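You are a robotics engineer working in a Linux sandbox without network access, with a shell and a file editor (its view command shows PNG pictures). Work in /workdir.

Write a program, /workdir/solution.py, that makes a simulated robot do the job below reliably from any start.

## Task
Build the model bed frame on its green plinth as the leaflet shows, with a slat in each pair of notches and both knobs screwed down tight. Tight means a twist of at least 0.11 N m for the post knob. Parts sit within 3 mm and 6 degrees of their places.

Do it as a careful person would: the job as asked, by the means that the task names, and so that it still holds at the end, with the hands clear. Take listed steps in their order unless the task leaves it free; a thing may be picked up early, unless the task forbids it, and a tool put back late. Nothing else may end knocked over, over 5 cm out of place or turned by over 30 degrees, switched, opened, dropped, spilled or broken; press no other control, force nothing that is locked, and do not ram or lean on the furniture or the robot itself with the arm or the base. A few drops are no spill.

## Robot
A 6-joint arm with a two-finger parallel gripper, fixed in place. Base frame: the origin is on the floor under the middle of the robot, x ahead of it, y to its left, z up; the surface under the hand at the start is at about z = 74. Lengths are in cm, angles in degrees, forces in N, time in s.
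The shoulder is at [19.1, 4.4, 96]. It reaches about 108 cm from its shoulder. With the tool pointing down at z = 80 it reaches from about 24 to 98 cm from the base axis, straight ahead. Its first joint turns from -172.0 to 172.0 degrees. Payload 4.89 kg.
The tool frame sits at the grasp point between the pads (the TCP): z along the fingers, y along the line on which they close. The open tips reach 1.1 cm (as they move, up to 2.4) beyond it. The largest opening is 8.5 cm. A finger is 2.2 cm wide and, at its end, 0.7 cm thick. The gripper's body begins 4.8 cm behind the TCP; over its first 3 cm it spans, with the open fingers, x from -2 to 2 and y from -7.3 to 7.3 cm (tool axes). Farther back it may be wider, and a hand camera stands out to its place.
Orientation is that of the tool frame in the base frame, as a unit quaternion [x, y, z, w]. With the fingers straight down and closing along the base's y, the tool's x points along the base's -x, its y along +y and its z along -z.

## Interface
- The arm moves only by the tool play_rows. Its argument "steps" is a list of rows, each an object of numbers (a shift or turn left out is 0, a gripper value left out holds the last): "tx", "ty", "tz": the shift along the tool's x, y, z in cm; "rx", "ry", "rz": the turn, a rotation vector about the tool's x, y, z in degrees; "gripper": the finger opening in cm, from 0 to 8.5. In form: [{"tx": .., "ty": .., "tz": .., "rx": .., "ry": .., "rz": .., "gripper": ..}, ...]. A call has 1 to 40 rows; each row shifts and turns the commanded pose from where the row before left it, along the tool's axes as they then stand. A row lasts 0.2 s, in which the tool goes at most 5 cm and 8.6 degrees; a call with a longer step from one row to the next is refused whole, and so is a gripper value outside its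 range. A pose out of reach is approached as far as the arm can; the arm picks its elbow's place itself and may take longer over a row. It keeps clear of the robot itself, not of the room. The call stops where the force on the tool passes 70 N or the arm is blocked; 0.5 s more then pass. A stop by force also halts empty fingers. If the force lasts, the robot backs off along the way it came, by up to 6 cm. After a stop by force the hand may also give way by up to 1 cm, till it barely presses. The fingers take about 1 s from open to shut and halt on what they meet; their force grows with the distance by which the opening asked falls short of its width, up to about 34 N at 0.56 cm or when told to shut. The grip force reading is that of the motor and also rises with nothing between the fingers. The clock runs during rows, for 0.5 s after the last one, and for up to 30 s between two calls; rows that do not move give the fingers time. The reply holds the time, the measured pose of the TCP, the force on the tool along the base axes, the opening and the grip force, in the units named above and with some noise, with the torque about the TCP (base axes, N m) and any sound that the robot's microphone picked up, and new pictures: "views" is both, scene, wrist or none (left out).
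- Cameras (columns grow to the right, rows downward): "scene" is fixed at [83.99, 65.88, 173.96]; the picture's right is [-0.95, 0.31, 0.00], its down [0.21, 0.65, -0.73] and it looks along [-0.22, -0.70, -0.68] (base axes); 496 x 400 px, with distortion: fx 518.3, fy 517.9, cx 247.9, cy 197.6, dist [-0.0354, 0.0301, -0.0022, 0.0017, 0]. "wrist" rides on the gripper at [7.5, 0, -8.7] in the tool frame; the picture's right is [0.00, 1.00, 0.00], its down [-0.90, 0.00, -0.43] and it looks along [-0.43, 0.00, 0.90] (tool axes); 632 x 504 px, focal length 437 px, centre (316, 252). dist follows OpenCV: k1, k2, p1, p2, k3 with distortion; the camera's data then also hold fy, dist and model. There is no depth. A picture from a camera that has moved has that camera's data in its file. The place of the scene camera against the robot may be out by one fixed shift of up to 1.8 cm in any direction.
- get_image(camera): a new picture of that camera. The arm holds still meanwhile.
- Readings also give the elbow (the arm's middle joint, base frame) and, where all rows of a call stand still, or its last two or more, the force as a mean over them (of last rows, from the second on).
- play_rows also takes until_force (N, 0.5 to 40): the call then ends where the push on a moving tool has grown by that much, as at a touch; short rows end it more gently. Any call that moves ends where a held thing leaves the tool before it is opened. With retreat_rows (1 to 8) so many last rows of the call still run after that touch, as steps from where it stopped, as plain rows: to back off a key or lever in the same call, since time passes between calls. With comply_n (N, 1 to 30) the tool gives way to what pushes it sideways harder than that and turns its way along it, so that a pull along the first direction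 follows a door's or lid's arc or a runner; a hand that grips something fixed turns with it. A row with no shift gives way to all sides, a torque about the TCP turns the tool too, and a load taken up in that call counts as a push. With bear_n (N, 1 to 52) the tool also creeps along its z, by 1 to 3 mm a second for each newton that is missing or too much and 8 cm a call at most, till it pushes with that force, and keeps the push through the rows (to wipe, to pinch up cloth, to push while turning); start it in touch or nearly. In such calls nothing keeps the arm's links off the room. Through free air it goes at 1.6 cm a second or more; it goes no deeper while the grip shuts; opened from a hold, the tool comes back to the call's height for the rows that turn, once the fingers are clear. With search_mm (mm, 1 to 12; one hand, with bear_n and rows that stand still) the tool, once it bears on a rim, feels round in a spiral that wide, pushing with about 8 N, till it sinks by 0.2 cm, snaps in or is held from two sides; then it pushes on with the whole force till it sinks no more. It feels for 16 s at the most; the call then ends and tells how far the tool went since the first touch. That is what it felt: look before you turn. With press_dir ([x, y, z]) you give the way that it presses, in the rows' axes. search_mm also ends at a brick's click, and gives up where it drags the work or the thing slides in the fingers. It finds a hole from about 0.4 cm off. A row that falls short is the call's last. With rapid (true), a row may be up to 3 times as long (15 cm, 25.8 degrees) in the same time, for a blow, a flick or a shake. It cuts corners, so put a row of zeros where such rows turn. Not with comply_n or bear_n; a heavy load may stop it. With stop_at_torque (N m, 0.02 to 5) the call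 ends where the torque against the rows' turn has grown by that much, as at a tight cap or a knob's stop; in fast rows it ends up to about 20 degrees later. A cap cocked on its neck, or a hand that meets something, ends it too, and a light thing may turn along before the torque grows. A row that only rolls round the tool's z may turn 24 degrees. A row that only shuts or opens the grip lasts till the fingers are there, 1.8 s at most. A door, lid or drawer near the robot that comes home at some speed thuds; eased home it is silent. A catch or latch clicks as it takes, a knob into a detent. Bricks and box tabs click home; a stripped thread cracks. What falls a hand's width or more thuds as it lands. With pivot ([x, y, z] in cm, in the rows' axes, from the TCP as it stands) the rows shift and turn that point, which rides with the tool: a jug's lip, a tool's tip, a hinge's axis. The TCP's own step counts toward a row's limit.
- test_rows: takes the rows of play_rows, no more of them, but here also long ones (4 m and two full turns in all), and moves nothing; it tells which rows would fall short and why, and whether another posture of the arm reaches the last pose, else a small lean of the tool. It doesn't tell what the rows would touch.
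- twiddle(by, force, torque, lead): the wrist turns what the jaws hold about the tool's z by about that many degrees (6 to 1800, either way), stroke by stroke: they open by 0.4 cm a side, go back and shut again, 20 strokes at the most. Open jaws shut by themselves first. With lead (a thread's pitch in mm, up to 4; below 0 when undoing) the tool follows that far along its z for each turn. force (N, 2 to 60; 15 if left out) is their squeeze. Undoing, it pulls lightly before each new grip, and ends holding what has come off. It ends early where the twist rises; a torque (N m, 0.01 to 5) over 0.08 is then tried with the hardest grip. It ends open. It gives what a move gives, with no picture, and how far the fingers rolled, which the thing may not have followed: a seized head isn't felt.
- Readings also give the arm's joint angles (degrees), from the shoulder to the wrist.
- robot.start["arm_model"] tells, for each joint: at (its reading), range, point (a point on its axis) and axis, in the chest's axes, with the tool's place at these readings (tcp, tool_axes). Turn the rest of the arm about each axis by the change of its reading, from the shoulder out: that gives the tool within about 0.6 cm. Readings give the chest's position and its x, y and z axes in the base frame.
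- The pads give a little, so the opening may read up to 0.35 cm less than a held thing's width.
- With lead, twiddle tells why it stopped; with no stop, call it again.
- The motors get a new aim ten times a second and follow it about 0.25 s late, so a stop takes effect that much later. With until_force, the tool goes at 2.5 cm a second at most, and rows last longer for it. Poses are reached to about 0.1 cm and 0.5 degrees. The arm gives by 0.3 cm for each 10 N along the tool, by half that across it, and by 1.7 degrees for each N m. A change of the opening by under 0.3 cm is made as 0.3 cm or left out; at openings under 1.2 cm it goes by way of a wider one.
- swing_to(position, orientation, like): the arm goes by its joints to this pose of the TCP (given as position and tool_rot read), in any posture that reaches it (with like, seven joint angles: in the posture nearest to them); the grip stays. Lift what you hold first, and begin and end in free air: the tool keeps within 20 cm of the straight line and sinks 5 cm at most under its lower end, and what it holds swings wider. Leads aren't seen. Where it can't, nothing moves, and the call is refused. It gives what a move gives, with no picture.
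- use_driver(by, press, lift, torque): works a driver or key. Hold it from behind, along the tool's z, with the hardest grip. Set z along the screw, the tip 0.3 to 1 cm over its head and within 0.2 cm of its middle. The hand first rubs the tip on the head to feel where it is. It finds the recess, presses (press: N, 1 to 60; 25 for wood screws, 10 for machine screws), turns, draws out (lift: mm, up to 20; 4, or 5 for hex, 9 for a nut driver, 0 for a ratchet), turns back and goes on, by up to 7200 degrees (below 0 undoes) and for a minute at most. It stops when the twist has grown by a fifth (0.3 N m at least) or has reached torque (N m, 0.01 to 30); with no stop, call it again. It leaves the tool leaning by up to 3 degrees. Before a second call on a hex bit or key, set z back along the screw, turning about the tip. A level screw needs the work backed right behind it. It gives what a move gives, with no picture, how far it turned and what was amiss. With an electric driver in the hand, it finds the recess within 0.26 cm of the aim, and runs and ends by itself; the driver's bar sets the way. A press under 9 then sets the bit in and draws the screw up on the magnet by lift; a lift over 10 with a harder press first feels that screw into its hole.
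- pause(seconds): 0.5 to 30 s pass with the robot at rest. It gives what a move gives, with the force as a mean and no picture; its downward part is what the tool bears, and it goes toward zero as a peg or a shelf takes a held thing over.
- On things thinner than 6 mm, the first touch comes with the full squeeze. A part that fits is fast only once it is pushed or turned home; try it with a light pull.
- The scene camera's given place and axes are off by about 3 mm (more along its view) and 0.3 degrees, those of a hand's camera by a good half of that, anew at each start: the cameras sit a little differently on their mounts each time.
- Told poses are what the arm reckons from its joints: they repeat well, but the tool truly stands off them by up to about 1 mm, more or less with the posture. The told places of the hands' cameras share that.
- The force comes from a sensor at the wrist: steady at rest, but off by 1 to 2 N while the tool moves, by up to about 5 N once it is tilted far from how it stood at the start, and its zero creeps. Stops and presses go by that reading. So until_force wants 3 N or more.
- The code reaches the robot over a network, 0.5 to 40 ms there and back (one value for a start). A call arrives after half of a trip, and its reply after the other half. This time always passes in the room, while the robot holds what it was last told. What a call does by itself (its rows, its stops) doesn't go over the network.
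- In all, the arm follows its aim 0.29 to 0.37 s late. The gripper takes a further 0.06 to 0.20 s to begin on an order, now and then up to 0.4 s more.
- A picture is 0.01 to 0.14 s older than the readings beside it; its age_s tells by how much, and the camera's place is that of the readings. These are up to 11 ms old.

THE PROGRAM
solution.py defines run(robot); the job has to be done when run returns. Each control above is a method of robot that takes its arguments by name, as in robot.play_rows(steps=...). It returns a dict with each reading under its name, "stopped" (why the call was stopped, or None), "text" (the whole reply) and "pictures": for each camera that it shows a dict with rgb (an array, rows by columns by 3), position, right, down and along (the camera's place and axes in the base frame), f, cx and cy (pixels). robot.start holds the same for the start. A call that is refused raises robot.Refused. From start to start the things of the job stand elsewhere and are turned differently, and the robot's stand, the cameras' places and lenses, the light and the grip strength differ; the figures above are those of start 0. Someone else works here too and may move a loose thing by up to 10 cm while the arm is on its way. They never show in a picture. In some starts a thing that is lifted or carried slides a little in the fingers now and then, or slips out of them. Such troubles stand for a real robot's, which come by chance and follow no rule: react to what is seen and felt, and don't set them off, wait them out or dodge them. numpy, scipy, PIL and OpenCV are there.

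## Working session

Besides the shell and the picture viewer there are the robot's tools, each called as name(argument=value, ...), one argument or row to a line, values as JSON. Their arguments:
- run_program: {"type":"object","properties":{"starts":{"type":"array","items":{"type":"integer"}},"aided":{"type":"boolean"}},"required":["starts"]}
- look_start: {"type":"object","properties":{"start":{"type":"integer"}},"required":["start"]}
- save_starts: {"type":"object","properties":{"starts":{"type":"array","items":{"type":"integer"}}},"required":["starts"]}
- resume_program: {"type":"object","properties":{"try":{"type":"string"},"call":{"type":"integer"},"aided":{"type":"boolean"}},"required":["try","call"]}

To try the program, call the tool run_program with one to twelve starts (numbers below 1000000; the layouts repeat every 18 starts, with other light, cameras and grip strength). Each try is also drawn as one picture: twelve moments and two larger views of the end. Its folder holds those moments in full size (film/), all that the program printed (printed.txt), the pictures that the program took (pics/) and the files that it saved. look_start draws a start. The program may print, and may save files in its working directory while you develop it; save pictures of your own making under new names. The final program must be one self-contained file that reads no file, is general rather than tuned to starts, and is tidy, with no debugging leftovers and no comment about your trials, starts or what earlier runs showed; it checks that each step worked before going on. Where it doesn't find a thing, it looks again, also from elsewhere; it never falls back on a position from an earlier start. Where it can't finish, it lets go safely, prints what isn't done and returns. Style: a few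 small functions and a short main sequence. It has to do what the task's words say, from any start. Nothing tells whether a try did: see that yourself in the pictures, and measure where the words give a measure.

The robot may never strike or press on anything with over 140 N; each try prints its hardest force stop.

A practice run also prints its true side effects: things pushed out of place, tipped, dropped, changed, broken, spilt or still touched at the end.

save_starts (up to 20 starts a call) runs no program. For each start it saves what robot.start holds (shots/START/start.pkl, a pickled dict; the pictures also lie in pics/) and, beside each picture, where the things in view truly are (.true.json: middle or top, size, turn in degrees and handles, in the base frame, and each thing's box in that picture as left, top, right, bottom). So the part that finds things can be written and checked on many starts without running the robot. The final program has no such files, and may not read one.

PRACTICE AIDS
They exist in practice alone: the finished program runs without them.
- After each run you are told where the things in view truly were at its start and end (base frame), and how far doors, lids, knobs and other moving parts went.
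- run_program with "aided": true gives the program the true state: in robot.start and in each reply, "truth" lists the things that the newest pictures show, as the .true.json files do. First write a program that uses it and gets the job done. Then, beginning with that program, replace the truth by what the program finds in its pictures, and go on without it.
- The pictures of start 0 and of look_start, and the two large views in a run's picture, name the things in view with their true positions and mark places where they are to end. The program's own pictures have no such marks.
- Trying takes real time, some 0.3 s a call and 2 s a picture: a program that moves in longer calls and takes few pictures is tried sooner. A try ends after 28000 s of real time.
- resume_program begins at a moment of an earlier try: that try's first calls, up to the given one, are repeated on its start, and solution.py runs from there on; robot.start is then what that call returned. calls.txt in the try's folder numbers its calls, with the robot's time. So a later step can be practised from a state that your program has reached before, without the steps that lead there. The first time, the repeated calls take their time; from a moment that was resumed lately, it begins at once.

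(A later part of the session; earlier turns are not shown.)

View /workdir/tmp/a.png

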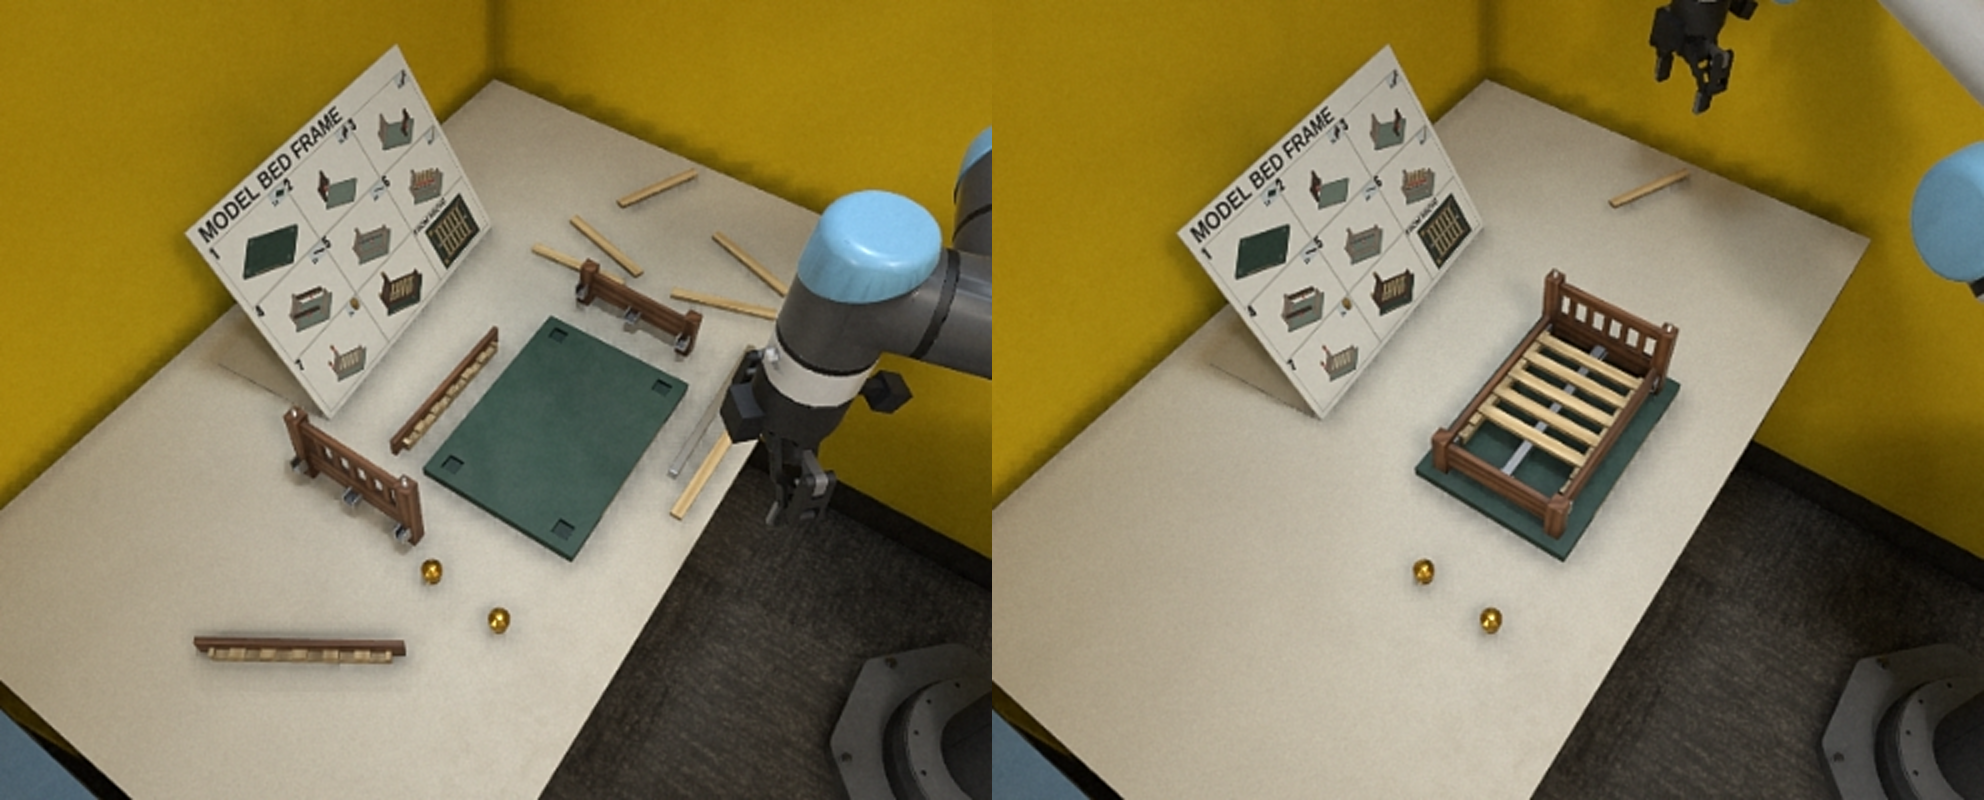

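```bash
cd /workdir; ls; ls dev; wc -l dev/*.py; cat dev/mk.sh; cat dev/a_geom.py dev/b_shapes.py
```

```text
__pycache__
data
dev
pics
runs
shots
solution.py
start0
tmp
a_geom.py
b_shapes.py
c_arm.py
core.py
d_edges.py
exp_survey.py
f_plan.py
g_hand.py
geo.py
mk.sh
util.py
y_main.py
z_dev.py
   66 dev/a_geom.py
  127 dev/b_shapes.py
   98 dev/c_arm.py
  131 dev/core.py
  124 dev/d_edges.py
   18 dev/exp_survey.py
   96 dev/f_plan.py
  210 dev/g_hand.py
  128 dev/geo.py
   28 dev/util.py
   51 dev/y_main.py
   30 dev/z_dev.py
 1107 total
cd /workdir; cat dev/[a-h]_*.py dev/z_dev.py dev/y_main.py > solution.py; python -m py_compile solution.py && wc -l solution.py
"""Builds the model bed frame on its plinth: headboard, footboard, rails, beam, slats, knobs.

Every thing is a small model made of boxes. Colour finds it roughly in the hand camera's pictures,
its edges then fix it closely: on the table, in the fingers and on the bed. Lengths are in cm.
"""
from collections import namedtuple
from functools import lru_cache
from itertools import product

import cv2
import numpy as np
from numpy.linalg import inv, norm
from scipy.spatial import ConvexHull
from scipy.spatial.transform import Rotation

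TABLE = 74.0
X, Y, Z = np.eye(3)
SIDES = (-1, 1)


class Trouble(Exception):
    """A step did not work."""


# ------------------------------------------------------------------ poses

def pose(shift=(0, 0, 0), turn=(0, 0, 0)):
    """A 4x4 pose from a shift and a rotation vector in degrees."""
    T = np.eye(4)
    T[:3] = np.c_[Rotation.from_rotvec(np.array(turn, float), degrees=True).as_matrix(), shift]
    return T


def frame(origin, x, z):
    return np.vstack([np.c_[x, np.cross(z, x), z, origin], [0, 0, 0, 1]])


def turn_of(T):
    return Rotation.from_matrix(T[:3, :3]).as_rotvec(degrees=True)


def apply(T, points):
    return points @ T[:3, :3].T + T[:3, 3]


def unit(v):
    return v / norm(v, axis=-1, keepdims=True)


def heading(degrees):
    return pose(turn=degrees * Z)[:3, 0]


def bearing(v):
    return np.degrees(np.arctan2(v[1], v[0]))


def raised(T, height):
    return pose(height * Z) @ T


def pointing_down(position, yaw):
    """The tool pointing down, with its camera looking toward the given heading."""
    return frame(position, -heading(yaw), -Z)


# ------------------------------------------------------------------ shapes

def box(x, y, z):
    """A box from its three ranges; a single number stands for that much to either side of zero."""
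    return np.sort([r if np.ndim(r) else (-r, r) for r in (x, y, z)]).T.astype(float)


def around(middle, half):
    return middle - half, middle + half


def gaps(boxes, points):
    """Each point's distance from the nearest box, below zero inside one."""
    beyond = np.maximum(boxes[:, 0] - points[:, None], points[:, None] - boxes[:, 1])
    return (norm(np.maximum(beyond, 0), axis=2) + np.minimum(beyond.max(2), 0)).min(1)


def hidden(boxes, eye, points):
    """Whether a box stands between each point and the eye."""
    rays = (eye - points + 1e-9)[:, None]
    a, b = (boxes[:, 0] + 0.02 - points[:, None]) / rays, (boxes[:, 1] - 0.02 - points[:, None]) / rays
    return (np.minimum(a, b).max(2).clip(0) < np.maximum(a, b).min(2).clip(max=1)).any(1)


def skin(boxes, spacing=1.2):
    """Points all over the faces of some boxes."""
    points = []
    for low, high in boxes:
        grid = np.array(list(product(*[np.linspace(a, b, int((b - a) / spacing) + 2) for a, b in zip(low, high)])))
        points.append(grid[((grid == low) | (grid == high)).any(1)])
    return np.vstack(points)


def box_edges(boxes, spacing=0.3):
    """Points on the outer edges of a body made of boxes, each with its edge's direction."""
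    edges = []
    for (low, high), axis, corner in product(boxes, range(3), product((0, 1), repeat=2)):
        count = max(1, int((high - low)[axis] / spacing))
        along, u, v = np.roll(np.eye(3), -axis, axis=0)
        points = low + (high - low) * (np.outer(np.arange(0.5, count) / count, along) + np.array([u, v]).T @ corner)
        filled = sum(gaps(boxes, points + 0.02 * (i * u + j * v)) < 0 for i, j in product(SIDES, SIDES))
        edges += [(point, along) for point in points[filled == 1]]
    return edges


def ring(radius, height):
    return [(radius * heading(a) + height * Z, heading(a + 90)) for a in range(0, 360, 6)]


def board(height, *panels):
    """Two posts with panels between them, and three brackets on the +y side."""
    boxes = [*panels, box(0.66, (0.4, 2), (2.3, 2.6))]
    for side in SIDES:
        boxes += [box(around(8 * side, 1), 1, (0, height)), box(around(8 * side, 0.46), (1, 2.4), (2.7, 3)),
                  box((0.66 * side, 0.91 * side), (0.4, 2), (2.3, 3.7))]
        boxes += [box(around(8 * side + 0.59 * wall, 0.13), (1, 2.4), (2.7, 4.6)) for wall in SIDES]
    return boxes


def stripes(*limits):
    return zip(limits[::2], limits[1::2])


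NOTCHES = 3.4 * (np.arange(6) - 2.5)
BOXES = {name: np.array(boxes) for name, boxes in {
    "plinth": [box(15, 10.8, (0, 1))]
    + [box(x, 10.8, (1, 1.8)) for x in stripes(-15, -13.56, -11.44, 11.44, 13.56, 15)]
    + [box(around(12.5 * end, 1.06), y, (1, 1.8))
       for end in SIDES for y in stripes(-10.8, -9.06, -6.94, 6.94, 9.06, 10.8)],
    "headboard": board(12.5, box(7, 0.4, (2.2, 6.2)), box(7, 0.4, (10, 11.8)),
                       *[box(around(2.4 * k, 0.5), 0.27, (6.2, 10)) for k in range(-2, 3)],
                       *[box(around(8 * side, 0.25), 0.25, (12.5, 13.6)) for side in SIDES]),
    "footboard": board(7.2, box(7, 0.4, (2.2, 6.8))),
    "rail": [box(11.4, 0.4, (0, 3)), box(10, (0.4, 1.3), (0, 1.2))]
    + [box(x, (0.4, 1.3), (1.2, 1.8)) for x in stripes(-10, *np.ravel([around(n, 0.86) for n in NOTCHES]), 10)],
    "beam": [box(12, 0.6, (0, 1.6))],
    "slat": [box(7.5, 0.8, (0, 0.9))],
    "knob": [box(0.7, 0.7, (0, 1.25)), box(1.1, 0.5, (1.25, 2.3)), box(0.5, 1.1, (1.25, 2.3)),
             box(0.86, 0.86, (1.25, 2.3)), box(0.35, 0.35, (2.3, 2.9))],
    "leaflet": [box(21, (0.577 * z - 9.9, 9.7), (z, z + 2.05)) for z in np.arange(13) * 2.05],
}.items()}
EDGES = {name: np.array(box_edges(boxes)) for name, boxes in BOXES.items()}
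EDGES["knob"] = np.array(ring(1.22, 2.3) + ring(1.22, 1.25) + ring(0.5, 2.9))


def hand_boxes(opening):
    """The gripper, its linkage and its camera, in the tool frame."""
    half, tip = opening / 2, 2.4 - 1.3 * (opening / 8.5) ** 3
    boxes = [box(2, 3.8, (-9, -4.8)), box(3.8, 3.8, (-20, -9)),
             box((5.5, 10.3), 2.5, (-12.5, -7.8)), box((-5.4, -3), 2.2, (-13, -7.7))]
    for side in SIDES:
        boxes += [box(1.1, (side * half, side * (half + thick)), (tip - back, tip - front))
                  for thick, front, back in ((0.7, 0, 1), (1.05, 1, 2), (1.4, 2, 3.8))]
        boxes += [box(2, (side * half, side * min(half + 2.9 + 0.55 * k, 7.3)), around(tip - 4.3 - k, 0.5))
                  for k in range(7)]
    return np.array(boxes)


@lru_cache
def hand_skin(opening):
    """Points all over the hand, with a margin everywhere but at the pads."""
    boxes = hand_boxes(opening)
    boxes[boxes[:, 1, 2] < -1] += [[-0.25], [0.25]]
    points = skin(boxes)
    return points[gaps(boxes, points) > -0.01]


class Thing:
    def __init__(self, name, where):
        self.name, self.pose, self.boxes, self.place = name, where, BOXES[name], np.eye(4)
        self.hull = np.array([self.boxes[:, 0].min(0), self.boxes[:, 1].max(0)])[..., None]

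    @property
    def position(self):
        return self.pose[:3, 3]


def clearance(points, things, least):
    """How near the points come to the things, if that is less than the given distance."""
    for thing in things:
        local = thing.pose[:3, :3].T @ points.T - (thing.position @ thing.pose[:3, :3])[:, None]
        near = local.T[((local > thing.hull[0] - least) & (local < thing.hull[1] + least)).all(0)]
        if len(near) and least > 0:
            least = min(least, gaps(thing.boxes, near).min())
    return least
```

```bash
cd /workdir; cat dev/c_arm.py dev/d_edges.py
```

```text
# ------------------------------------------------------------------ the arm

BASE, SIDE_STEP, HAND, WRIST, ARM = np.array([6.0, 0, 96]), 13.4, 24.2, 10.0, 81.7
MOUNT = frame([7.5, 0, -8.76], Y, unit(np.array([-0.4313, 0, 0.9022])))


def wrist(position, z):
    """The middles of the wrist's three housings, and the tool's x when the last joint reads zero."""
    last = position - HAND * z
    swing = bearing(last - BASE) - np.degrees(np.arcsin(SIDE_STEP / norm((last - BASE)[:2])))
    left = heading(swing + 90)
    back = unit(np.cross(left, z))
    return np.array([last, last + WRIST * back, last + WRIST * back - SIDE_STEP * left]), back


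def roll_of(T):
    back = wrist(T[:3, 3], T[:3, 2])[1]
    return np.degrees(np.arctan2(-back @ T[:3, 1], back @ T[:3, 0]))


def stretch(T):
    return norm(wrist(T[:3, 3], T[:3, 2])[0][2] - BASE)


def reachable(T):
    return 28 < stretch(T) < ARM - 0.25 and abs(roll_of(T)) < 172


def drawn_in(T):
    """The pose, shifted toward the robot as far as it takes to be within reach."""
    while stretch(T) > ARM - 0.5:
        T = pose(-0.3 * heading(bearing(T[:3, 3] - BASE))) @ T
    return T


def room_for(T, opening, things):
    """The gap, up to 2.5 cm, that the hand, the wrist and the forearm leave to the things."""
    housings = wrist(T[:3, 3], T[:3, 2])[0]
    spine = np.vstack([np.linspace(a, b, 6) for a, b in zip(housings, [*housings[1:], (housings[2] + BASE) / 2])])
    return clearance(apply(T, hand_skin(opening)), things, clearance(spine, things, 8.5) - 6)


def between(A, B, step=4.0):
    """Poses along the straight way from A to B, the last joint keeping within its range."""
    a, b = roll_of(A), roll_of(B)
    lean = np.degrees(np.arccos(np.clip(A[:3, 2] @ B[:3, 2], -1, 1)))
    shift = norm(B[:3, 3] - A[:3, 3])
    count = int(max(shift / step, (abs(b - a) + lean + shift) / 6)) + 1
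    way = []
    for share in np.arange(1, count + 1) / count:
        mixed = A + share * (B - A)
        position, z = mixed[:3, 3], unit(mixed[:3, 2])
        way.append(frame(position, wrist(position, z)[1], z) @ pose(turn=(a + share * (b - a)) * Z))
    return way


def through(poses, step):
    return [T for A, B in zip(poses, poses[1:]) for T in between(A, B, step)]


class Arm:
    def __init__(self, robot):
        self.robot, self.mount = robot, MOUNT
        self.read(robot.start)

    def read(self, reply):
        self.reply, self.width = reply, reply["grip_width"]
        self.tool = pose(reply["position"], Rotation.from_quat(reply["tool_rot"]).as_rotvec(degrees=True))
        return reply["stopped"]

    def follow(self, way, **options):
        """Plays one row for each pose; returns why the arm was stopped, if it was."""
        steps = [inv(A) @ B for A, B in zip([self.tool] + way, way)]
        rows = [dict(zip(("tx", "ty", "tz", "rx", "ry", "rz"), map(float, [*T[:3, 3], *turn_of(T)]))) for T in steps]
        for first in range(0, len(rows), 40):
            if self.read(self.robot.play_rows(steps=rows[first:first + 40], **options)):
                return self.reply["stopped"]
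        return None

    def move(self, goal): return self.follow(between(self.tool, goal))  # dev

    def settle(self, goal):
        """The arm's aim moves in steps of 0.1 cm and half a degree: takes the nearest one."""
        for _ in range(2):
            shift = np.round((goal - self.tool)[:3, 3] / 0.1) * 0.1
            turn = np.round(turn_of(goal @ inv(self.tool)) / 0.5) * 0.5
            if shift[:2].any() or turn.any():
                aim = pose(turn=turn) @ self.tool
                aim[:3, 3] = self.tool[:3, 3] + shift
                self.follow([aim])

    def grip(self, opening):
        self.read(self.robot.play_rows(steps=[{"gripper": float(opening)}]))

    def look(self):
        return View(self.robot.get_image(camera="wrist")["pictures"]["wrist"], self)


# ------------------------------------------------------------------ fixing things by their edges

class View:
    """A picture of the hand camera, with the hand's pose as it was taken."""

    def __init__(self, picture, arm):
        self.arm, self.hand = arm, hand_boxes(arm.width)[4:]
        self.hand = self.hand + np.array([[-0.15], [0.15]])
        self.rgb = cv2.GaussianBlur(picture["rgb"].astype(np.float32), (0, 0), 0.7)
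        self.f, self.centre = picture["f"], np.array([picture["cx"], picture["cy"]]) - 0.5
        self.tool = frame(picture["position"], picture["right"], picture["along"]) @ inv(MOUNT)
        self.tool[:3, 3] = arm.tool[:3, 3]

    @property
    def camera(self):
        return self.tool @ self.arm.mount

    def project(self, points):
        seen = apply(inv(self.camera), points)
        return self.centre + self.f * seen[..., :2] / seen[..., 2:].clip(0.5)

    def sees(self, points, things):
        """Whether each point lies in the picture, hidden by neither a thing nor the fingers."""
        pixels, eye = self.project(points), self.camera[:3, 3]
        clear = ((pixels > 4) & (pixels < np.array(self.rgb.shape[1::-1]) - 5)).all(1)
        for boxes, where in [(self.hand, self.tool)] + [(thing.boxes, thing.pose) for thing in things]:
            clear[clear] = ~hidden(boxes, apply(inv(where), eye), apply(inv(where), points[clear]))
        return clear

    def edges(self, group, things, reach):
        """For the group's visible edge points: their places, their pixel shifts across the edge
        for each cm that they move, and the picture's contrast along that line in half pixels."""
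        points = np.vstack([apply(thing.pose, EDGES[thing.name][:, 0]) for thing in group])
        along = np.vstack([EDGES[thing.name][:, 1] @ thing.pose[:3, :3].T for thing in group])
        clear = self.sees(points, things)
        points, along = points[clear], along[clear]
        pixels = self.project(points)
        tangent = unit(self.project(points + 0.01 * along) - pixels + 1e-9)
        normal = tangent[:, ::-1] * (1, -1)
        slopes = np.stack([((self.project(points + 0.01 * e) - pixels) * normal).sum(1) * 100 for e in (X, Y, Z)], 1)
        line = pixels[:, None] + np.arange(-reach - 0.5, reach + 0.6, 0.5)[:, None] * normal[:, None]
        colours = np.zeros(line.shape[:2] + (3,))
        for offset in (-1.5, 0, 1.5) if len(points) else ():
            spots = (line + offset * tangent[:, None]).astype(np.float32)
            colours += cv2.remap(self.rgb, spots, None, cv2.INTER_CUBIC, borderMode=cv2.BORDER_REPLICATE) / 3
        return points, slopes, norm(colours[:, 2:] - colours[:, :-2], axis=2)


def levers(where, points, slopes):
    """Pixel shifts of edge points for each cm and degree that they move in the given frame."""
    slopes = slopes @ where[:3, :3]
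    return np.hstack([slopes, np.radians(np.cross(apply(inv(where), points), slopes))])


def nearest_edges(contrast):
    """How many pixels off its line's middle each point's edge lies, and how far to trust it."""
    offsets = (np.arange(contrast.shape[1]) - contrast.shape[1] // 2)[1:-1] / 2
    before, here, after = contrast[:, :-2], contrast[:, 1:-1], contrast[:, 2:]
    peaks = here * (here > before) * (here >= after)
    best = np.arange(len(here)), (peaks * np.exp(-(offsets / offsets[-1]) ** 2)).argmax(1)
    fine = 0.25 * (before - after)[best] / (before - 2 * here + after)[best].clip(max=-1e-6)
    return offsets[best[1]] + fine.clip(-0.25, 0.25), np.interp(peaks[best], (3, 15), (0, 1))


def solve(J, offsets, trust, spread, moved, tolerance):
    """The small move that best explains the offsets, held back by how far it is expected to go."""
    step, stiffness = np.zeros(J.shape[1]), 4 / np.square(spread)
    for _ in range(8):
        weights = trust / (1 + ((J @ step - offsets) / tolerance) ** 2)
        step = np.linalg.solve(J.T @ (J * weights[:, None]) + np.diag(stiffness),
                               J.T @ (weights * offsets) - stiffness * moved)
    return step


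def search(J, contrast, spread):
    """The move within the spread that lays most edge points on edges of the picture."""
    strength, dice = contrast / (contrast + 10), np.random.default_rng(0)
    best, last = np.zeros(6), contrast.shape[1] - 1
    for share in (1, 0.35, 0.12):
        tries = np.vstack([best, best + share * spread * dice.uniform(-1, 1, (1500, 6))])
        columns = np.rint(2 * tries @ J.T + last / 2).astype(int).clip(0, last)
        best = tries[strength[np.arange(len(J)), columns].sum(1).argmax()]
    return best


def fit(group, views, things, spread):
    """Moves the group as one body, in its first member's frame, till its edges match the views.
    Returns the share of its visible edge points that lie on edges."""
    spread, moved = np.maximum(spread, 1e-4), np.zeros(6)
    for reach in ([40] if spread[:3].max() > 0.15 else []) + [4, 3, 2]:
        found = [view.edges(group, things, reach) for view in views]
        points, slopes, contrast = (np.concatenate(column) for column in zip(*found))
        if len(points) < 12:
            return 0.0
        anchor = group[0].pose
        J = levers(anchor, points, slopes)
        if reach > 4:
            some = slice(None, None, len(J) // 500 + 1)
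            step = search(J[some], contrast[some], spread)
        else:
            offsets, trust = nearest_edges(contrast)
            step = solve(J, offsets, trust, spread, moved, reach / 4)
        moved += step
        change = anchor @ pose(step[:3], step[3:]) @ inv(anchor)
        for thing in group:
            thing.pose = change @ thing.pose
    return np.mean((abs(J @ step - offsets) < 1.2) * (trust > 0.1))


def calibrate(arm, plinth, views):
    """Finds how the camera sits on its mount from views all round the plinth."""
    spread, moved = np.array([0.3, 0.3, 0.4, 0.05, 0.05, 0.05, 2, 2, 1e-4, 1e-4, 1e-4, 2]), np.zeros(12)
    for reach in (8, 6, 4, 3, 2):
        found = [view.edges([plinth], [plinth], reach) for view in views]
        J = np.vstack([np.hstack([-levers(view.camera, points, slopes), levers(plinth.pose, points, slopes)])
                       for view, (points, slopes, _) in zip(views, found)])
        offsets, trust = nearest_edges(np.vstack([contrast for *_, contrast in found]))
        step = solve(J, offsets, trust / 10, spread, moved, reach / 3)
        moved += step
        arm.mount = arm.mount @ pose(step[:3], step[3:6])
        plinth.pose = plinth.pose @ pose(step[6:9], step[9:])
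    return np.mean((abs(J @ step - offsets) < 1.2) * (trust > 0.1))
```

```bash
cd /workdir; cat dev/f_plan.py dev/g_hand.py
```

```text
# ------------------------------------------------------------------ planning

# Where a part is gripped: its middle and width across the jaws, the height of the finger tips, the best
# and the widest offset toward the camera's end; then what carries it, and how deep it is let down there.
Kind = namedtuple("Kind", "middle width tips offset span carrier depth")
KINDS = {
    "headboard": Kind(0, 0.8, 9.0, 3, 5, "plinth", 0.8),
    "footboard": Kind(0, 0.8, 4.3, 3, 5, "plinth", 0.8),
    "rail": Kind(0.45, 1.7, 0.4, 0, 9, "board", 4.2),
    "beam": Kind(0, 1.2, 0.3, 4.5, 7.5, "board", 4.2),
    "slat": Kind(0, 1.6, 0.2, 1, 6.5, "rail", 1.8),
    "knob": Kind(0, 2.5, 0.9, 0, 0, "headboard", 1.1),
}
STEPS = [("headboard", pose((-12.5, 0, 1), -90 * Z)), ("footboard", pose((12.5, 0, 1), 90 * Z)),
         ("rail", pose((0, -8, 4))), ("rail", pose((0, 8, 4), 180 * Z)), ("beam", pose((0, 0, 3.6))),
         *[("slat", pose((x, 0, 5.2), 90 * Z)) for x in NOTCHES],
         *[("knob", pose((-12.5, 8 * side, 13.5))) for side in SIDES]]
Plan = namedtuple("Plan", "cost pick grasp goal")


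@lru_cache
def grasps(name):
    """Ways to hold a part: the cost, and the tool's pose in the part's frame before and after the jaws shut.
    The two differ where the hand leans across the part, which the pads then turn in line with them."""
    kind, found = KINDS[name], []
    offsets = [x for x in kind.offset + 1.5 * np.arange(-8, 8) if abs(x) <= kind.span]
    yaws, leans = (range(0, 360, 30), [0]) if name == "knob" else ((0, 180), (0, -7, 7, -14, 14))
    for yaw, offset, tilt, lean in product(yaws, offsets, range(-42, 43, 6), leans):
        height = kind.tips + np.radians(1.1 * abs(tilt) + (kind.width / 2 + 0.8) * abs(lean))
        tips = pose((0, kind.middle, height))
        hand = pointing_down(0 * Z, yaw) @ pose(offset * X, tilt * Y) @ pose(-2.4 * Z)
        cost = abs(tilt) / 8 + abs(offset - kind.offset) / 2 + abs(lean) / 1.5
        found.append((cost, tips @ pose(turn=lean * X) @ hand, tips @ hand))
    return found


def stances(name, seat):
    """The poses in which a part may be let go on its seat, each with its cost.
    A slat may lean with one edge in the notches, to keep the hand off the headboard."""
    yaws = {"knob": range(0, 360, 30), "slat": (0, 180), "beam": (0, 180)}.get(name, [0])
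    found = [(0, seat)]
    for side, lean in product(SIDES, (12, 15, 18, 21) if name == "slat" else ()):
        found.append((lean / 2, seat @ pose((0, 0.72 * side, 0.2), -lean * side * X) @ pose(-0.8 * side * Y)))
    return [(cost, stance @ pose(turn=yaw * Z)) for (cost, stance), yaw in product(found, yaws)]


def strain(T, opening, things):
    """What it costs to have the tool here; infinite where it can't be."""
    if not (reachable(T) and reachable(raised(T, 2))) or apply(T, hand_skin(opening))[:, 2].min() < TABLE:
        return np.inf
    gap = room_for(T, opening, things)
    if gap < 0.15 or room_for(raised(T, 4), opening, things) < 0.15:
        return np.inf
    return max(0, 1 - gap) + max(0, abs(roll_of(T)) - 130) / 80 + max(0, stretch(T) - ARM + 2.5)


def plan(part, goals, things):
    """The cheapest way to take the part where it is and bring it to one of its goals, or None."""
    others, width, best = [thing for thing in things if thing is not part], KINDS[part.name].width, None
    for cost, pick, grasp in sorted(grasps(part.name), key=lambda way: way[0]):
        limit = best.cost if best else np.inf
        if cost + min(extra for extra, _ in goals) < limit:
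            cost += strain(part.pose @ pick, width + 1.2, others)
        for extra, goal in goals:
            on_stud = part.name == "knob" and goal[2, 3] > TABLE + 5
            if cost + extra < limit and not (on_stud and grasp[2, 2] > -0.999):
                total = cost + extra + strain(goal @ grasp, width + 0.5, others)
                if total < limit:
                    best, limit = Plan(total, pick, grasp, goal), total
    return best


def first_plan(name, goals, loose, things):
    """The nearest loose part of that name which can go straight to its goal, and how."""
    for part in sorted((part for part in loose if part.name == name), key=lambda part: norm(part.position)):
        if way := plan(part, goals, things):
            return part, way
    return None, None


def effort(bed, loose, fixed):
    """What the whole job would cost with the bed's head at this end."""
    loose = [Thing(part.name, part.pose) for part in loose]
    things, total = loose + fixed, 0
    for name, place in STEPS:
        goals = stances(name, bed @ place)
        if min(strain(goal @ pointing_down(3 * Z, 0), 0, []) for _, goal in goals) == np.inf:
            total += 200 if name == "knob" else 0
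        part, way = first_plan(name, goals, loose, things)
        total += way.cost if way else 30
        for part in [part or max((other for other in loose if other.name == name), key=lambda p: norm(p.position))]:
            part.pose = bed @ place
            loose.remove(part)
    return total


# ------------------------------------------------------------------ handling

ON_TABLE, IN_HAND = (0.6, 0.6, 0.1, 0, 0, 4), (0.6, 0.15, 0.6, 2, 5, 1)
WHOLE_BED, ON_BED = (0.4, 0.4, 0.15, 0.2, 0.2, 1.5), (0.1, 0.1, 0, 0, 0, 0.5)
TIGHT = 0.17


class Bench:
    """The arm, and what it knows of the things round it. The plinth comes first in the bed."""

    def __init__(self, robot):
        self.arm, self.bed, self.loose, self.fixed = Arm(robot), [], [], []
        self.held, self.grip, self.outline = None, np.eye(4), None

    @property
    def things(self):
        return self.bed + self.loose + self.fixed

    def hold(self, part):
        self.held, self.grip = part, inv(self.arm.tool) @ part.pose

    def carry(self, way, **options):
        """Moves the arm and the part that it holds; returns whether they touched something."""
        stopped, part = self.arm.follow(way, **options), self.held
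        if stopped and 'as much as was asked' not in stopped: log('   STOP', self.arm.tool[:3, 3], stopped)  # dev
        if part:
            part.pose = self.arm.tool @ self.grip
            if self.arm.width < KINDS[part.name].width - 0.5 or "left the tool" in (stopped or ""):
                self.held = None
                raise Trouble(f"the {part.name} slipped out")
        if stopped and not options:
            raise Trouble(f"the arm was stopped: {stopped}")
        return bool(stopped)

    def move(self, *goals, step=2.5, **options):
        return self.carry(through([self.arm.tool, *goals], step), **options)

    def lift_for(self, T):
        """By how much a pose has to be raised for the hand and its load to pass over everything."""
        others, opening = [thing for thing in self.things if thing is not self.held], round(self.arm.width, 1)
        load = apply(self.grip, skin(self.held.boxes)) if self.held else np.zeros((1, 3))
        for lift in range(45):
            above = drawn_in(raised(T, lift))
            if clearance(apply(above, load), others, room_for(above, opening, others)) > (1.2 if self.held else 2):
                return lift
        raise Trouble("there is no clear way")

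    def travel(self, goal):
        """Goes to the goal, rising on the way no higher than it takes."""
        level = min(self.arm.tool[2, 3], goal[2, 3])
        start, end = (raised(T, level - T[2, 3]) for T in (self.arm.tool, goal))
        line = [start] + between(start, end, 2.5)
        lifts, count = np.array([self.lift_for(T) for T in line]), np.arange(len(line))
        lifts = (lifts - 1.5 * (abs(count - count[:, None]) - 2).clip(0)).max(1)
        way = [drawn_in(raised(T, lift)) for T, lift in zip(line, lifts)]
        self.move(way[0], *way, way[-1], goal, step=3)

    def seat(self, name, place):
        """Where a part belongs, as the things that carry its two ends really stand."""
        ends = []
        for end in SIDES:
            point = apply(place, end * X * BOXES[name][:, 1, 0].max())
            carrier = min((thing for thing in self.bed if KINDS[name].carrier in thing.name),
                          key=lambda thing: norm(thing.place[:3, 3] - point))
            ends.append(apply(carrier.pose @ inv(carrier.place), point))
        return pose(np.mean(ends, 0), bearing(ends[1] - ends[0]) * Z)

    def watch_bed(self, view):
        before = self.bed[0].pose  # dev
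        q = fit(self.bed, [view], self.things, WHOLE_BED)  # dev
        log('   bed q%.2f' % q, diff(before, self.bed[0].pose), level=2 if q > .6 else 1)  # dev
        if q < 0.4:
            raise Trouble("the bed isn't where it was")


def take(bench, part, way):
    """Looks at the part from close by, grips it and lifts it a little."""
    arm, width = bench.arm, KINDS[part.name].width
    arm.grip(width + 1.2)
    bench.travel(drawn_in(raised(part.pose @ way.pick, 7)))
    before = part.pose  # dev
    view = arm.look()  # dev
    keep('part', view, bench, part)  # dev
    q = fit([part], [view], bench.things, ON_TABLE)  # dev
    log('   part q%.2f' % q, diff(before, part.pose), 'truth', against_truth(part), level=2 if q > .6 else 1)  # dev
    if q < 0.5:
        raise Trouble(f"the {part.name} isn't where it was")
    pick = part.pose @ way.pick
    if bench.move(raised(pick, 2), pick, step=0.5, until_force=5):
        raise Trouble(f"the fingers met something at the {part.name}")
    slack = (inv(pick) @ arm.tool)[:3, 3] * (1, 0, 1)
    arm.grip(0)
    log('   grip', arm.width, arm.reply['wrist_force'], diff(pick, arm.tool), level=2)  # dev
    if abs(arm.width - width + 0.1) > 0.35:
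        raise Trouble(f"the {part.name} isn't in the fingers")
    part.pose = arm.tool @ inv(way.grasp @ pose(slack))
    bench.hold(part)
    bench.move(raised(arm.tool, 1.5), step=1)


def line_up(bench, way, place):
    """Carries the part over its seat and lines it up by sight; returns the pose that it has to reach."""
    arm, part = bench.arm, bench.held
    depth, stance = KINDS[part.name].depth, inv(bench.seat(part.name, place)) @ way.goal
    bench.travel(pose(0.8 * bench.bed[0].pose[:3, 0] + (depth + 1.3) * Z) @ way.goal @ inv(bench.grip))
    view = arm.look()
    keep('held', view, bench, part)  # dev
    before = part.pose  # dev
    q = fit([part], [view], bench.things, (0.5, 0.15, 0.4, 0, 3, 0) if part.name == "knob" else IN_HAND)  # dev
    log('   held q%.2f' % q, diff(before, part.pose), 'truth', against_truth(part))  # dev
    bench.hold(part)
    bench.watch_bed(view)
    goal = bench.seat(part.name, place) @ stance
    gate = raised(goal, depth + 0.4) @ inv(bench.grip)
    bench.move(gate, step=1)
    arm.settle(gate)
    return goal


def let_down(bench, height):
    """Lowers the part till it bears; on a rim, it feels round for the opening."""
    arm, part = bench.arm, bench.held
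    bench.move(raised(arm.tool, height - 0.3 - (arm.tool @ bench.grip)[2, 3]), step=0.2, until_force=7)
    log('   down %.2f' % (part.position[2] - height), level=2)  # dev
    for radius in (0.12, 0.22):
        if part.position[2] > height + 0.25:
            was = part.position[2] - height  # dev
            circle = [pose(radius * heading(a)) @ arm.tool for a in range(0, 361, 45)] + [arm.tool] * 3
            bench.carry(circle, bear_n=5, press_dir=list(-arm.tool[2, :3]))
            log('   WIGGLE %.2f %.2f' % (was, part.position[2] - height), arm.reply['wrist_force'])  # dev
    if part.position[2] > height + 0.25:
        log('   NOT IN')  # dev


def screw_down(bench):
    """Turns the knob along its thread till the twist reaches the set torque."""
    arm, turned = bench.arm, 0
    bench.held = None
    for _ in range(5):
        stopped = arm.read(arm.robot.twiddle(by=1200, force=15, torque=TIGHT, lead=1))
        turned += arm.reply["fingers rolled"]
        log('   twiddle', turned, stopped, arm.tool[:3, 3])  # dev
        if "torque asked for" in (stopped or "") and arm.reply["fingers rolled"] < 15:
            return
    raise Trouble("the knob doesn't get tight")


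def let_go(bench):
    arm = bench.arm
    if bench.held:
        arm.grip(KINDS[bench.held.name].width + 0.5)
    bench.held = None
    bench.move(raised(arm.tool, 2), drawn_in(raised(arm.tool, 9)), step=2)


def confirm(bench, part, place):
    """Checks in a picture that the part sits in its place, and counts it to the bed."""
    part.pose = bench.seat(part.name, place)
    view = bench.arm.look()
    bench.watch_bed(view)
    seat = part.pose = bench.seat(part.name, place)
    keep('placed', view, bench, part)  # dev
    q = fit([part], [view], bench.things, ON_BED)
    log('   placed q%.2f' % q, diff(seat, part.pose), 'truth', against_truth(part))  # dev
    part.place = place
    bench.loose.remove(part)
    bench.bed.append(part)


def free_spots(bench, part):
    """Poses on the table, well within reach, where the part would have room all round."""
    others, spots = [thing for thing in bench.things if thing is not part], []
    for radius, azimuth, turn in product(range(55, 86, 6), range(-90, 30, 5), (0, 90, 180, 270)):
        spot = pose(radius * heading(azimuth) + TABLE * Z, (azimuth + turn) * Z)
        points = apply(spot, skin(part.boxes, 2))
        if (points[:, :2] @ bench.outline[:, :2].T + bench.outline[:, 2] < 0).all():
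            if (gap := clearance(points, others, 7)) > 2.5:
                spots.append((7 - gap + norm(spot[:3, 3] - part.position) / 15, spot))
    return sorted(spots, key=lambda spot: spot[0])[:16]


def bring_near(bench, name):
    """Sets an awkwardly placed part down where it can be gripped anew."""
    for part in (part for part in bench.loose if part.name == name):
        if way := plan(part, free_spots(bench, part), bench.things):
            log('   bring near', part.position, way.goal[:3, 3], way.cost)  # dev
            take(bench, part, way)
            bench.travel(raised(way.goal, 1.5) @ inv(bench.grip))
            bench.move(raised(way.goal, -0.5) @ inv(bench.grip), step=0.15, until_force=3)
            let_go(bench)
            part.pose = pose([*part.position[:2], TABLE], bearing(part.pose[:3, 0]) * Z)
            return
    raise Trouble(f"no {name} can be gripped")


def put_in(bench, name, place):
    part, way = first_plan(name, stances(name, bench.seat(name, place)), bench.loose, bench.things)
    if not way:
        bring_near(bench, name)
        part, way = first_plan(name, stances(name, bench.seat(name, place)), bench.loose, bench.things)
    log(name, 'cost %.1f' % way.cost)  # dev
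    take(bench, part, way)
    goal = line_up(bench, way, place)
    let_down(bench, goal[2, 3] + 0.6 * (name == "knob"))
    if name == "knob":
        screw_down(bench)
    let_go(bench)
    confirm(bench, part, place)
```

```bash
cd /workdir; cat dev/z_dev.py dev/y_main.py dev/util.py 2>/dev/null || cat util.py
```

```text
import time, pickle
np.set_printoptions(precision=2, suppress=True, linewidth=200)
NAMES={'model plinth':'plinth','model headboard':'headboard','model footboard':'footboard','side rail':'rail','center beam':'beam','bed slat':'slat','post knob':'knob','bed frame leaflet':'leaflet'}
DEV=dict(truth=[],n=0,arm=None)
def log(*a,level=1):
    line=' '.join(str(x) for x in ('%6.1f'%DEV['arm'].reply['time'] if DEV['arm'] else '',*a))
    open('log.txt','a').write(('  ' if level==1 else '# ')+line+'\n')
def diff(A,B):
    D=inv(A)@B; return '%s %s'%(D[:3,3],np.round(turn_of(D),1))
def truth_thing(t):
    k=NAMES[t['name']]; y=t['yaw']+{'headboard':-90,'footboard':-90,'slat':90}.get(k,0)
    return Thing(k,pose([*t['centre'][:2],t['centre'][2]-t['size'][2]/2],y*Z)@pose([0,-{'headboard':.7,'footboard':.7,'rail':.45}.get(k,0),0]))
def against_truth(part):
    c=[(truth_thing(t),t['tilt']) for t in DEV['truth'] if NAMES.get(t['name'])==part.name]
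    if not c: return None
    t,tilt=min(c,key=lambda t:norm(t[0].position-part.position))
    return '%s yaw %.1f tilt %s'%(apply(inv(part.pose),t.position),(bearing(t.pose[:3,0])-bearing(part.pose[:3,0])+90)%180-90,tilt)
def keep(tag,view,bench,part):
    DEV['n']+=1
    pickle.dump(dict(tag=tag,pic=DEV['pic'],tool=bench.arm.tool,width=bench.arm.width,mount=bench.arm.mount,truth=DEV['truth'],time=bench.arm.reply['time'],
        part=[t is part for t in bench.things].index(True) if part else None,nbed=len(bench.bed),things=[(t.name,t.pose,t.place) for t in bench.things]),open('k%03d_%s.pkl'%(DEV['n'],tag),'wb'))
class Spy:
    def __init__(s,robot): s.r=robot; s.start=robot.start; s.Refused=robot.Refused; DEV['truth']=robot.start.get('truth',[])
    def __getattr__(s,k):
        def call(**kw):
            o=getattr(s.r,k)(**kw)
            if k=='get_image': DEV['truth']=o.get('truth',[]); DEV['pic']=list(o['pictures'].values())[0]
            return o
        return call

def dev_setup(robot,calib=True):
    bench=Bench(Spy(robot)); arm=DEV['arm']=bench.arm
    seen={}
    def note():
        for t in DEV['truth']:
            if t['name'] in NAMES: seen[t['name'],tuple(t['centre'])]=truth_thing(t)
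    arm.move(drawn_in(raised(arm.tool,112-arm.tool[2,3])))
    arm.robot.get_image(camera='scene'); note()
    c=[t for t in seen.values() if t.name=='plinth'][0].position; az=bearing(c)
    arm.move(pointing_down(66*heading(az+20)+115*Z,az+20)); arm.look(); note()
    views=[]
    for d,h in ((135,98),(45,94),(-45,98),(-135,94)):
        arm.move(pointing_down(np.r_[c[:2],h],az+d-10)); views.append(arm.look()); note()
    things=list(seen.values())
    plinth=[t for t in things if t.name=='plinth'][0]
    bench.bed=[plinth]; bench.loose=[t for t in things if t.name in KINDS]; bench.fixed=[t for t in things if t.name=='leaflet']
    bench.outline=ConvexHull([t.position[:2] for t in things]).equations
    q=calibrate(arm,plinth,views)
    log(len(bench.loose),len(bench.fixed),'calib %.2f'%q,diff(MOUNT,arm.mount))
    head=[t for t in things if t.name=='headboard'][0]
    todo=[]
    if head.position[2]>74.6:
        plinth.pose=min((plinth.pose@pose(turn=y*Z) for y in (0,180)),key=lambda b:norm((b@STEPS[0][1])[:3,3]-head.position))
    else:
        plinth.pose=min((plinth.pose@pose(turn=y*Z) for y in (0,180)),key=lambda b:effort(b,bench.loose,bench.fixed+[plinth]))
    for name,place in STEPS:
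        there=[t for t in bench.loose if t.name==name and norm(t.position-(plinth.pose@place)[:3,3])<.6]
        if there:
            t=there[0]; t.pose,t.place=plinth.pose@place,place; bench.loose.remove(t); bench.bed.append(t); fit([t],views,bench.things,ON_BED)
        else: todo.append((name,place))
    return bench,todo


def run(robot):
    bench,todo=dev_setup(robot); arm=bench.arm; robot=arm.robot
    for name,place in todo:
        for attempt in range(3):
            try:
                put_in(bench,name,place); break
            except Trouble as e:
                log('TROUBLE',e,arm.tool[:3,3]); print('%.0f'%arm.reply['time'],e,arm.tool[:3,3])
                robot.pause(seconds=2); bench.held=None; arm.grip(8); arm.move(drawn_in(raised(arm.tool,10)))
                robot.get_image(camera='scene'); tr=list(DEV['truth']); v=arm.look(); keep('trouble',v,bench,None); tr+=DEV['truth']
                new=[t for t in tr if NAMES.get(t['name'])==name and not any(norm(truth_thing(t).position-u.position)<.5 for u in bench.things if u.name==name)]
                print('   now',[(t['centre'],t['yaw'],t['tilt']) for t in new[:1]]); log('now',new[:1])
                if new and (new[0]['tilt']%180>5 or truth_thing(new[0]).position[2]>76.2): print('not upright'); return
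                if new:
                    stale=[u for u in bench.loose if u.name==name and not any(NAMES.get(t['name'])==name and norm(truth_thing(t).position-u.position)<.5 for t in tr)]
                    min(stale,key=lambda u:norm(u.position-arm.tool[:3,3])).pose=truth_thing(new[0]).pose
    print('done')
import sys,pickle,glob,time,types
import numpy as np
np.set_printoptions(precision=3,suppress=True,linewidth=180)
def lib(*names):
    src=''.join(open(f).read() for f in sorted(glob.glob('/workdir/dev/[a-h]_*.py')))
    m=types.ModuleType('lib'); exec(compile(src,'lib','exec'),m.__dict__); return m
L=lib(); globals().update({k:v for k,v in L.__dict__.items() if not k.startswith('__')})
NAMES={'model plinth':'plinth','model headboard':'headboard','model footboard':'footboard','side rail':'rail','center beam':'beam','bed slat':'slat','post knob':'knob','bed frame leaflet':'leaflet'}
def truth_thing(t):
    k=NAMES[t['name']]; y=t['yaw']+{'headboard':-90,'footboard':-90,'slat':90}.get(k,0)
    return Thing(k,pose([*t['centre'][:2],74],y*Z)@pose([0,-{'headboard':.7,'footboard':.7,'rail':.45}.get(k,0),0]))
class FakeArm:
    def __init__(s): s.mount=MOUNT
def load(i):
    V=pickle.load(open(f'/workdir/data/survey{i}.pkl','rb')); arm=FakeArm(); views=[]
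    for v in V:
        arm.tool,arm.width=v['tool'],v['width']; views.append(View(v['pic'],arm))
    tr=[]
    for v in V:
        for t in v['truth']:
            if not any(t['name']==u['name'] and t['centre']==u['centre'] for u in tr): tr.append(t)
    return arm,views,[truth_thing(t) for t in tr]
def overlay(view,things,scale=1,blockers=None):
    im=cv2.resize(view.rgb[...,::-1].clip(0,255).astype(np.uint8),None,fx=scale,fy=scale,interpolation=cv2.INTER_CUBIC)
    for t in things:
        P=apply(t.pose,EDGES[t.name][:,0]); P=P[view.sees(P,blockers or things)]
        for u in (view.project(P)+.5)*scale-.5: im[int(round(u[1])),int(round(u[0]))]=(0,255,0)
    return im
```

```bash
cd /workdir; ls runs; ls runs/*017* | head -30; ls runs/*017*/* | head -80
```

```text
002_start1
003_start0
004_start0
005_start11
006_start3
007_start3
008_start3
009_start0
009_start1
009_start2
010_start10
010_start3
010_start4
010_start5
010_start6
010_start7
010_start8
010_start9
011_start11
011_start12
011_start13
011_start14
011_start15
011_start16
011_start17
012_start0
013_start0
013_start1
013_start3
014_start0
015_start0
016_start0
017_start10
017_start13
017_start16
017_start17
017_start2
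017_start4
017_start5
017_start9
runs/017_start10:
calls.txt
film
film.png
k001_part.pkl
k002_held.pkl
k003_placed.pkl
k004_part.pkl
k005_held.pkl
k006_placed.pkl
k007_part.pkl
k008_trouble.pkl
k009_part.pkl
k010_held.pkl
k011_placed.pkl
k012_part.pkl
k013_held.pkl
k014_placed.pkl
k015_part.pkl
k016_held.pkl
k017_placed.pkl
k018_part.pkl
k019_held.pkl
k020_placed.pkl
k021_part.pkl
k022_held.pkl
k023_placed.pkl
k024_part.pkl
k025_held.pkl
k026_placed.pkl
runs/017_start10/calls.txt
runs/017_start10/film.png
runs/017_start10/k001_part.pkl
runs/017_start10/k002_held.pkl
runs/017_start10/k003_placed.pkl
runs/017_start10/k004_part.pkl
runs/017_start10/k005_held.pkl
runs/017_start10/k006_placed.pkl
runs/017_start10/k007_part.pkl
runs/017_start10/k008_trouble.pkl
runs/017_start10/k009_part.pkl
runs/017_start10/k010_held.pkl
runs/017_start10/k011_placed.pkl
runs/017_start10/k012_part.pkl
runs/017_start10/k013_held.pkl
runs/017_start10/k014_placed.pkl
runs/017_start10/k015_part.pkl
runs/017_start10/k016_held.pkl
runs/017_start10/k017_placed.pkl
runs/017_start10/k018_part.pkl
runs/017_start10/k019_held.pkl
runs/017_start10/k020_placed.pkl
runs/017_start10/k021_part.pkl
runs/017_start10/k022_held.pkl
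runs/017_start10/k023_placed.pkl
runs/017_start10/k024_part.pkl
runs/017_start10/k025_held.pkl
runs/017_start10/k026_placed.pkl
runs/017_start10/k027_part.pkl
runs/017_start10/k028_held.pkl
runs/017_start10/k029_placed.pkl
runs/017_start10/k030_part.pkl
runs/017_start10/k031_held.pkl
runs/017_start10/k032_placed.pkl
runs/017_start10/k033_part.pkl
runs/017_start10/k034_trouble.pkl
runs/017_start10/k035_part.pkl
runs/017_start10/k036_held.pkl
runs/017_start10/k037_placed.pkl
runs/017_start10/k038_part.pkl
runs/017_start10/k039_held.pkl
runs/017_start10/k040_placed.pkl
runs/017_start10/k041_part.pkl
runs/017_start10/k042_part.pkl
runs/017_start10/k043_held.pkl
runs/017_start10/k044_placed.pkl
runs/017_start10/log.txt
runs/017_start10/printed.txt
runs/017_start10/solution.py
runs/017_start13/calls.txt
runs/017_start13/film.png
runs/017_start13/k001_part.pkl
runs/017_start13/k002_held.pkl
runs/017_start13/k003_placed.pkl
runs/017_start13/k004_part.pkl
runs/017_start13/k005_trouble.pkl
runs/017_start13/k006_part.pkl
runs/017_start13/k007_held.pkl
runs/017_start13/k008_placed.pkl
runs/017_start13/k009_part.pkl
runs/017_start13/k010_held.pkl
runs/017_start13/k011_placed.pkl
runs/017_start13/k012_part.pkl
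runs/017_start13/k013_held.pkl
runs/017_start13/k014_placed.pkl
runs/017_start13/k015_part.pkl
runs/017_start13/k016_held.pkl
runs/017_start13/k017_placed.pkl
runs/017_start13/k018_part.pkl
runs/017_start13/k019_held.pkl
runs/017_start13/k020_placed.pkl
runs/017_start13/k021_part.pkl
runs/017_start13/k022_held.pkl
runs/017_start13/k023_placed.pkl
runs/017_start13/k024_part.pkl
runs/017_start13/k025_held.pkl
runs/017_start13/k026_placed.pkl
runs/017_start13/k027_part.pkl
runs/017_start13/k028_held.pkl
runs/017_start13/k029_placed.pkl
```

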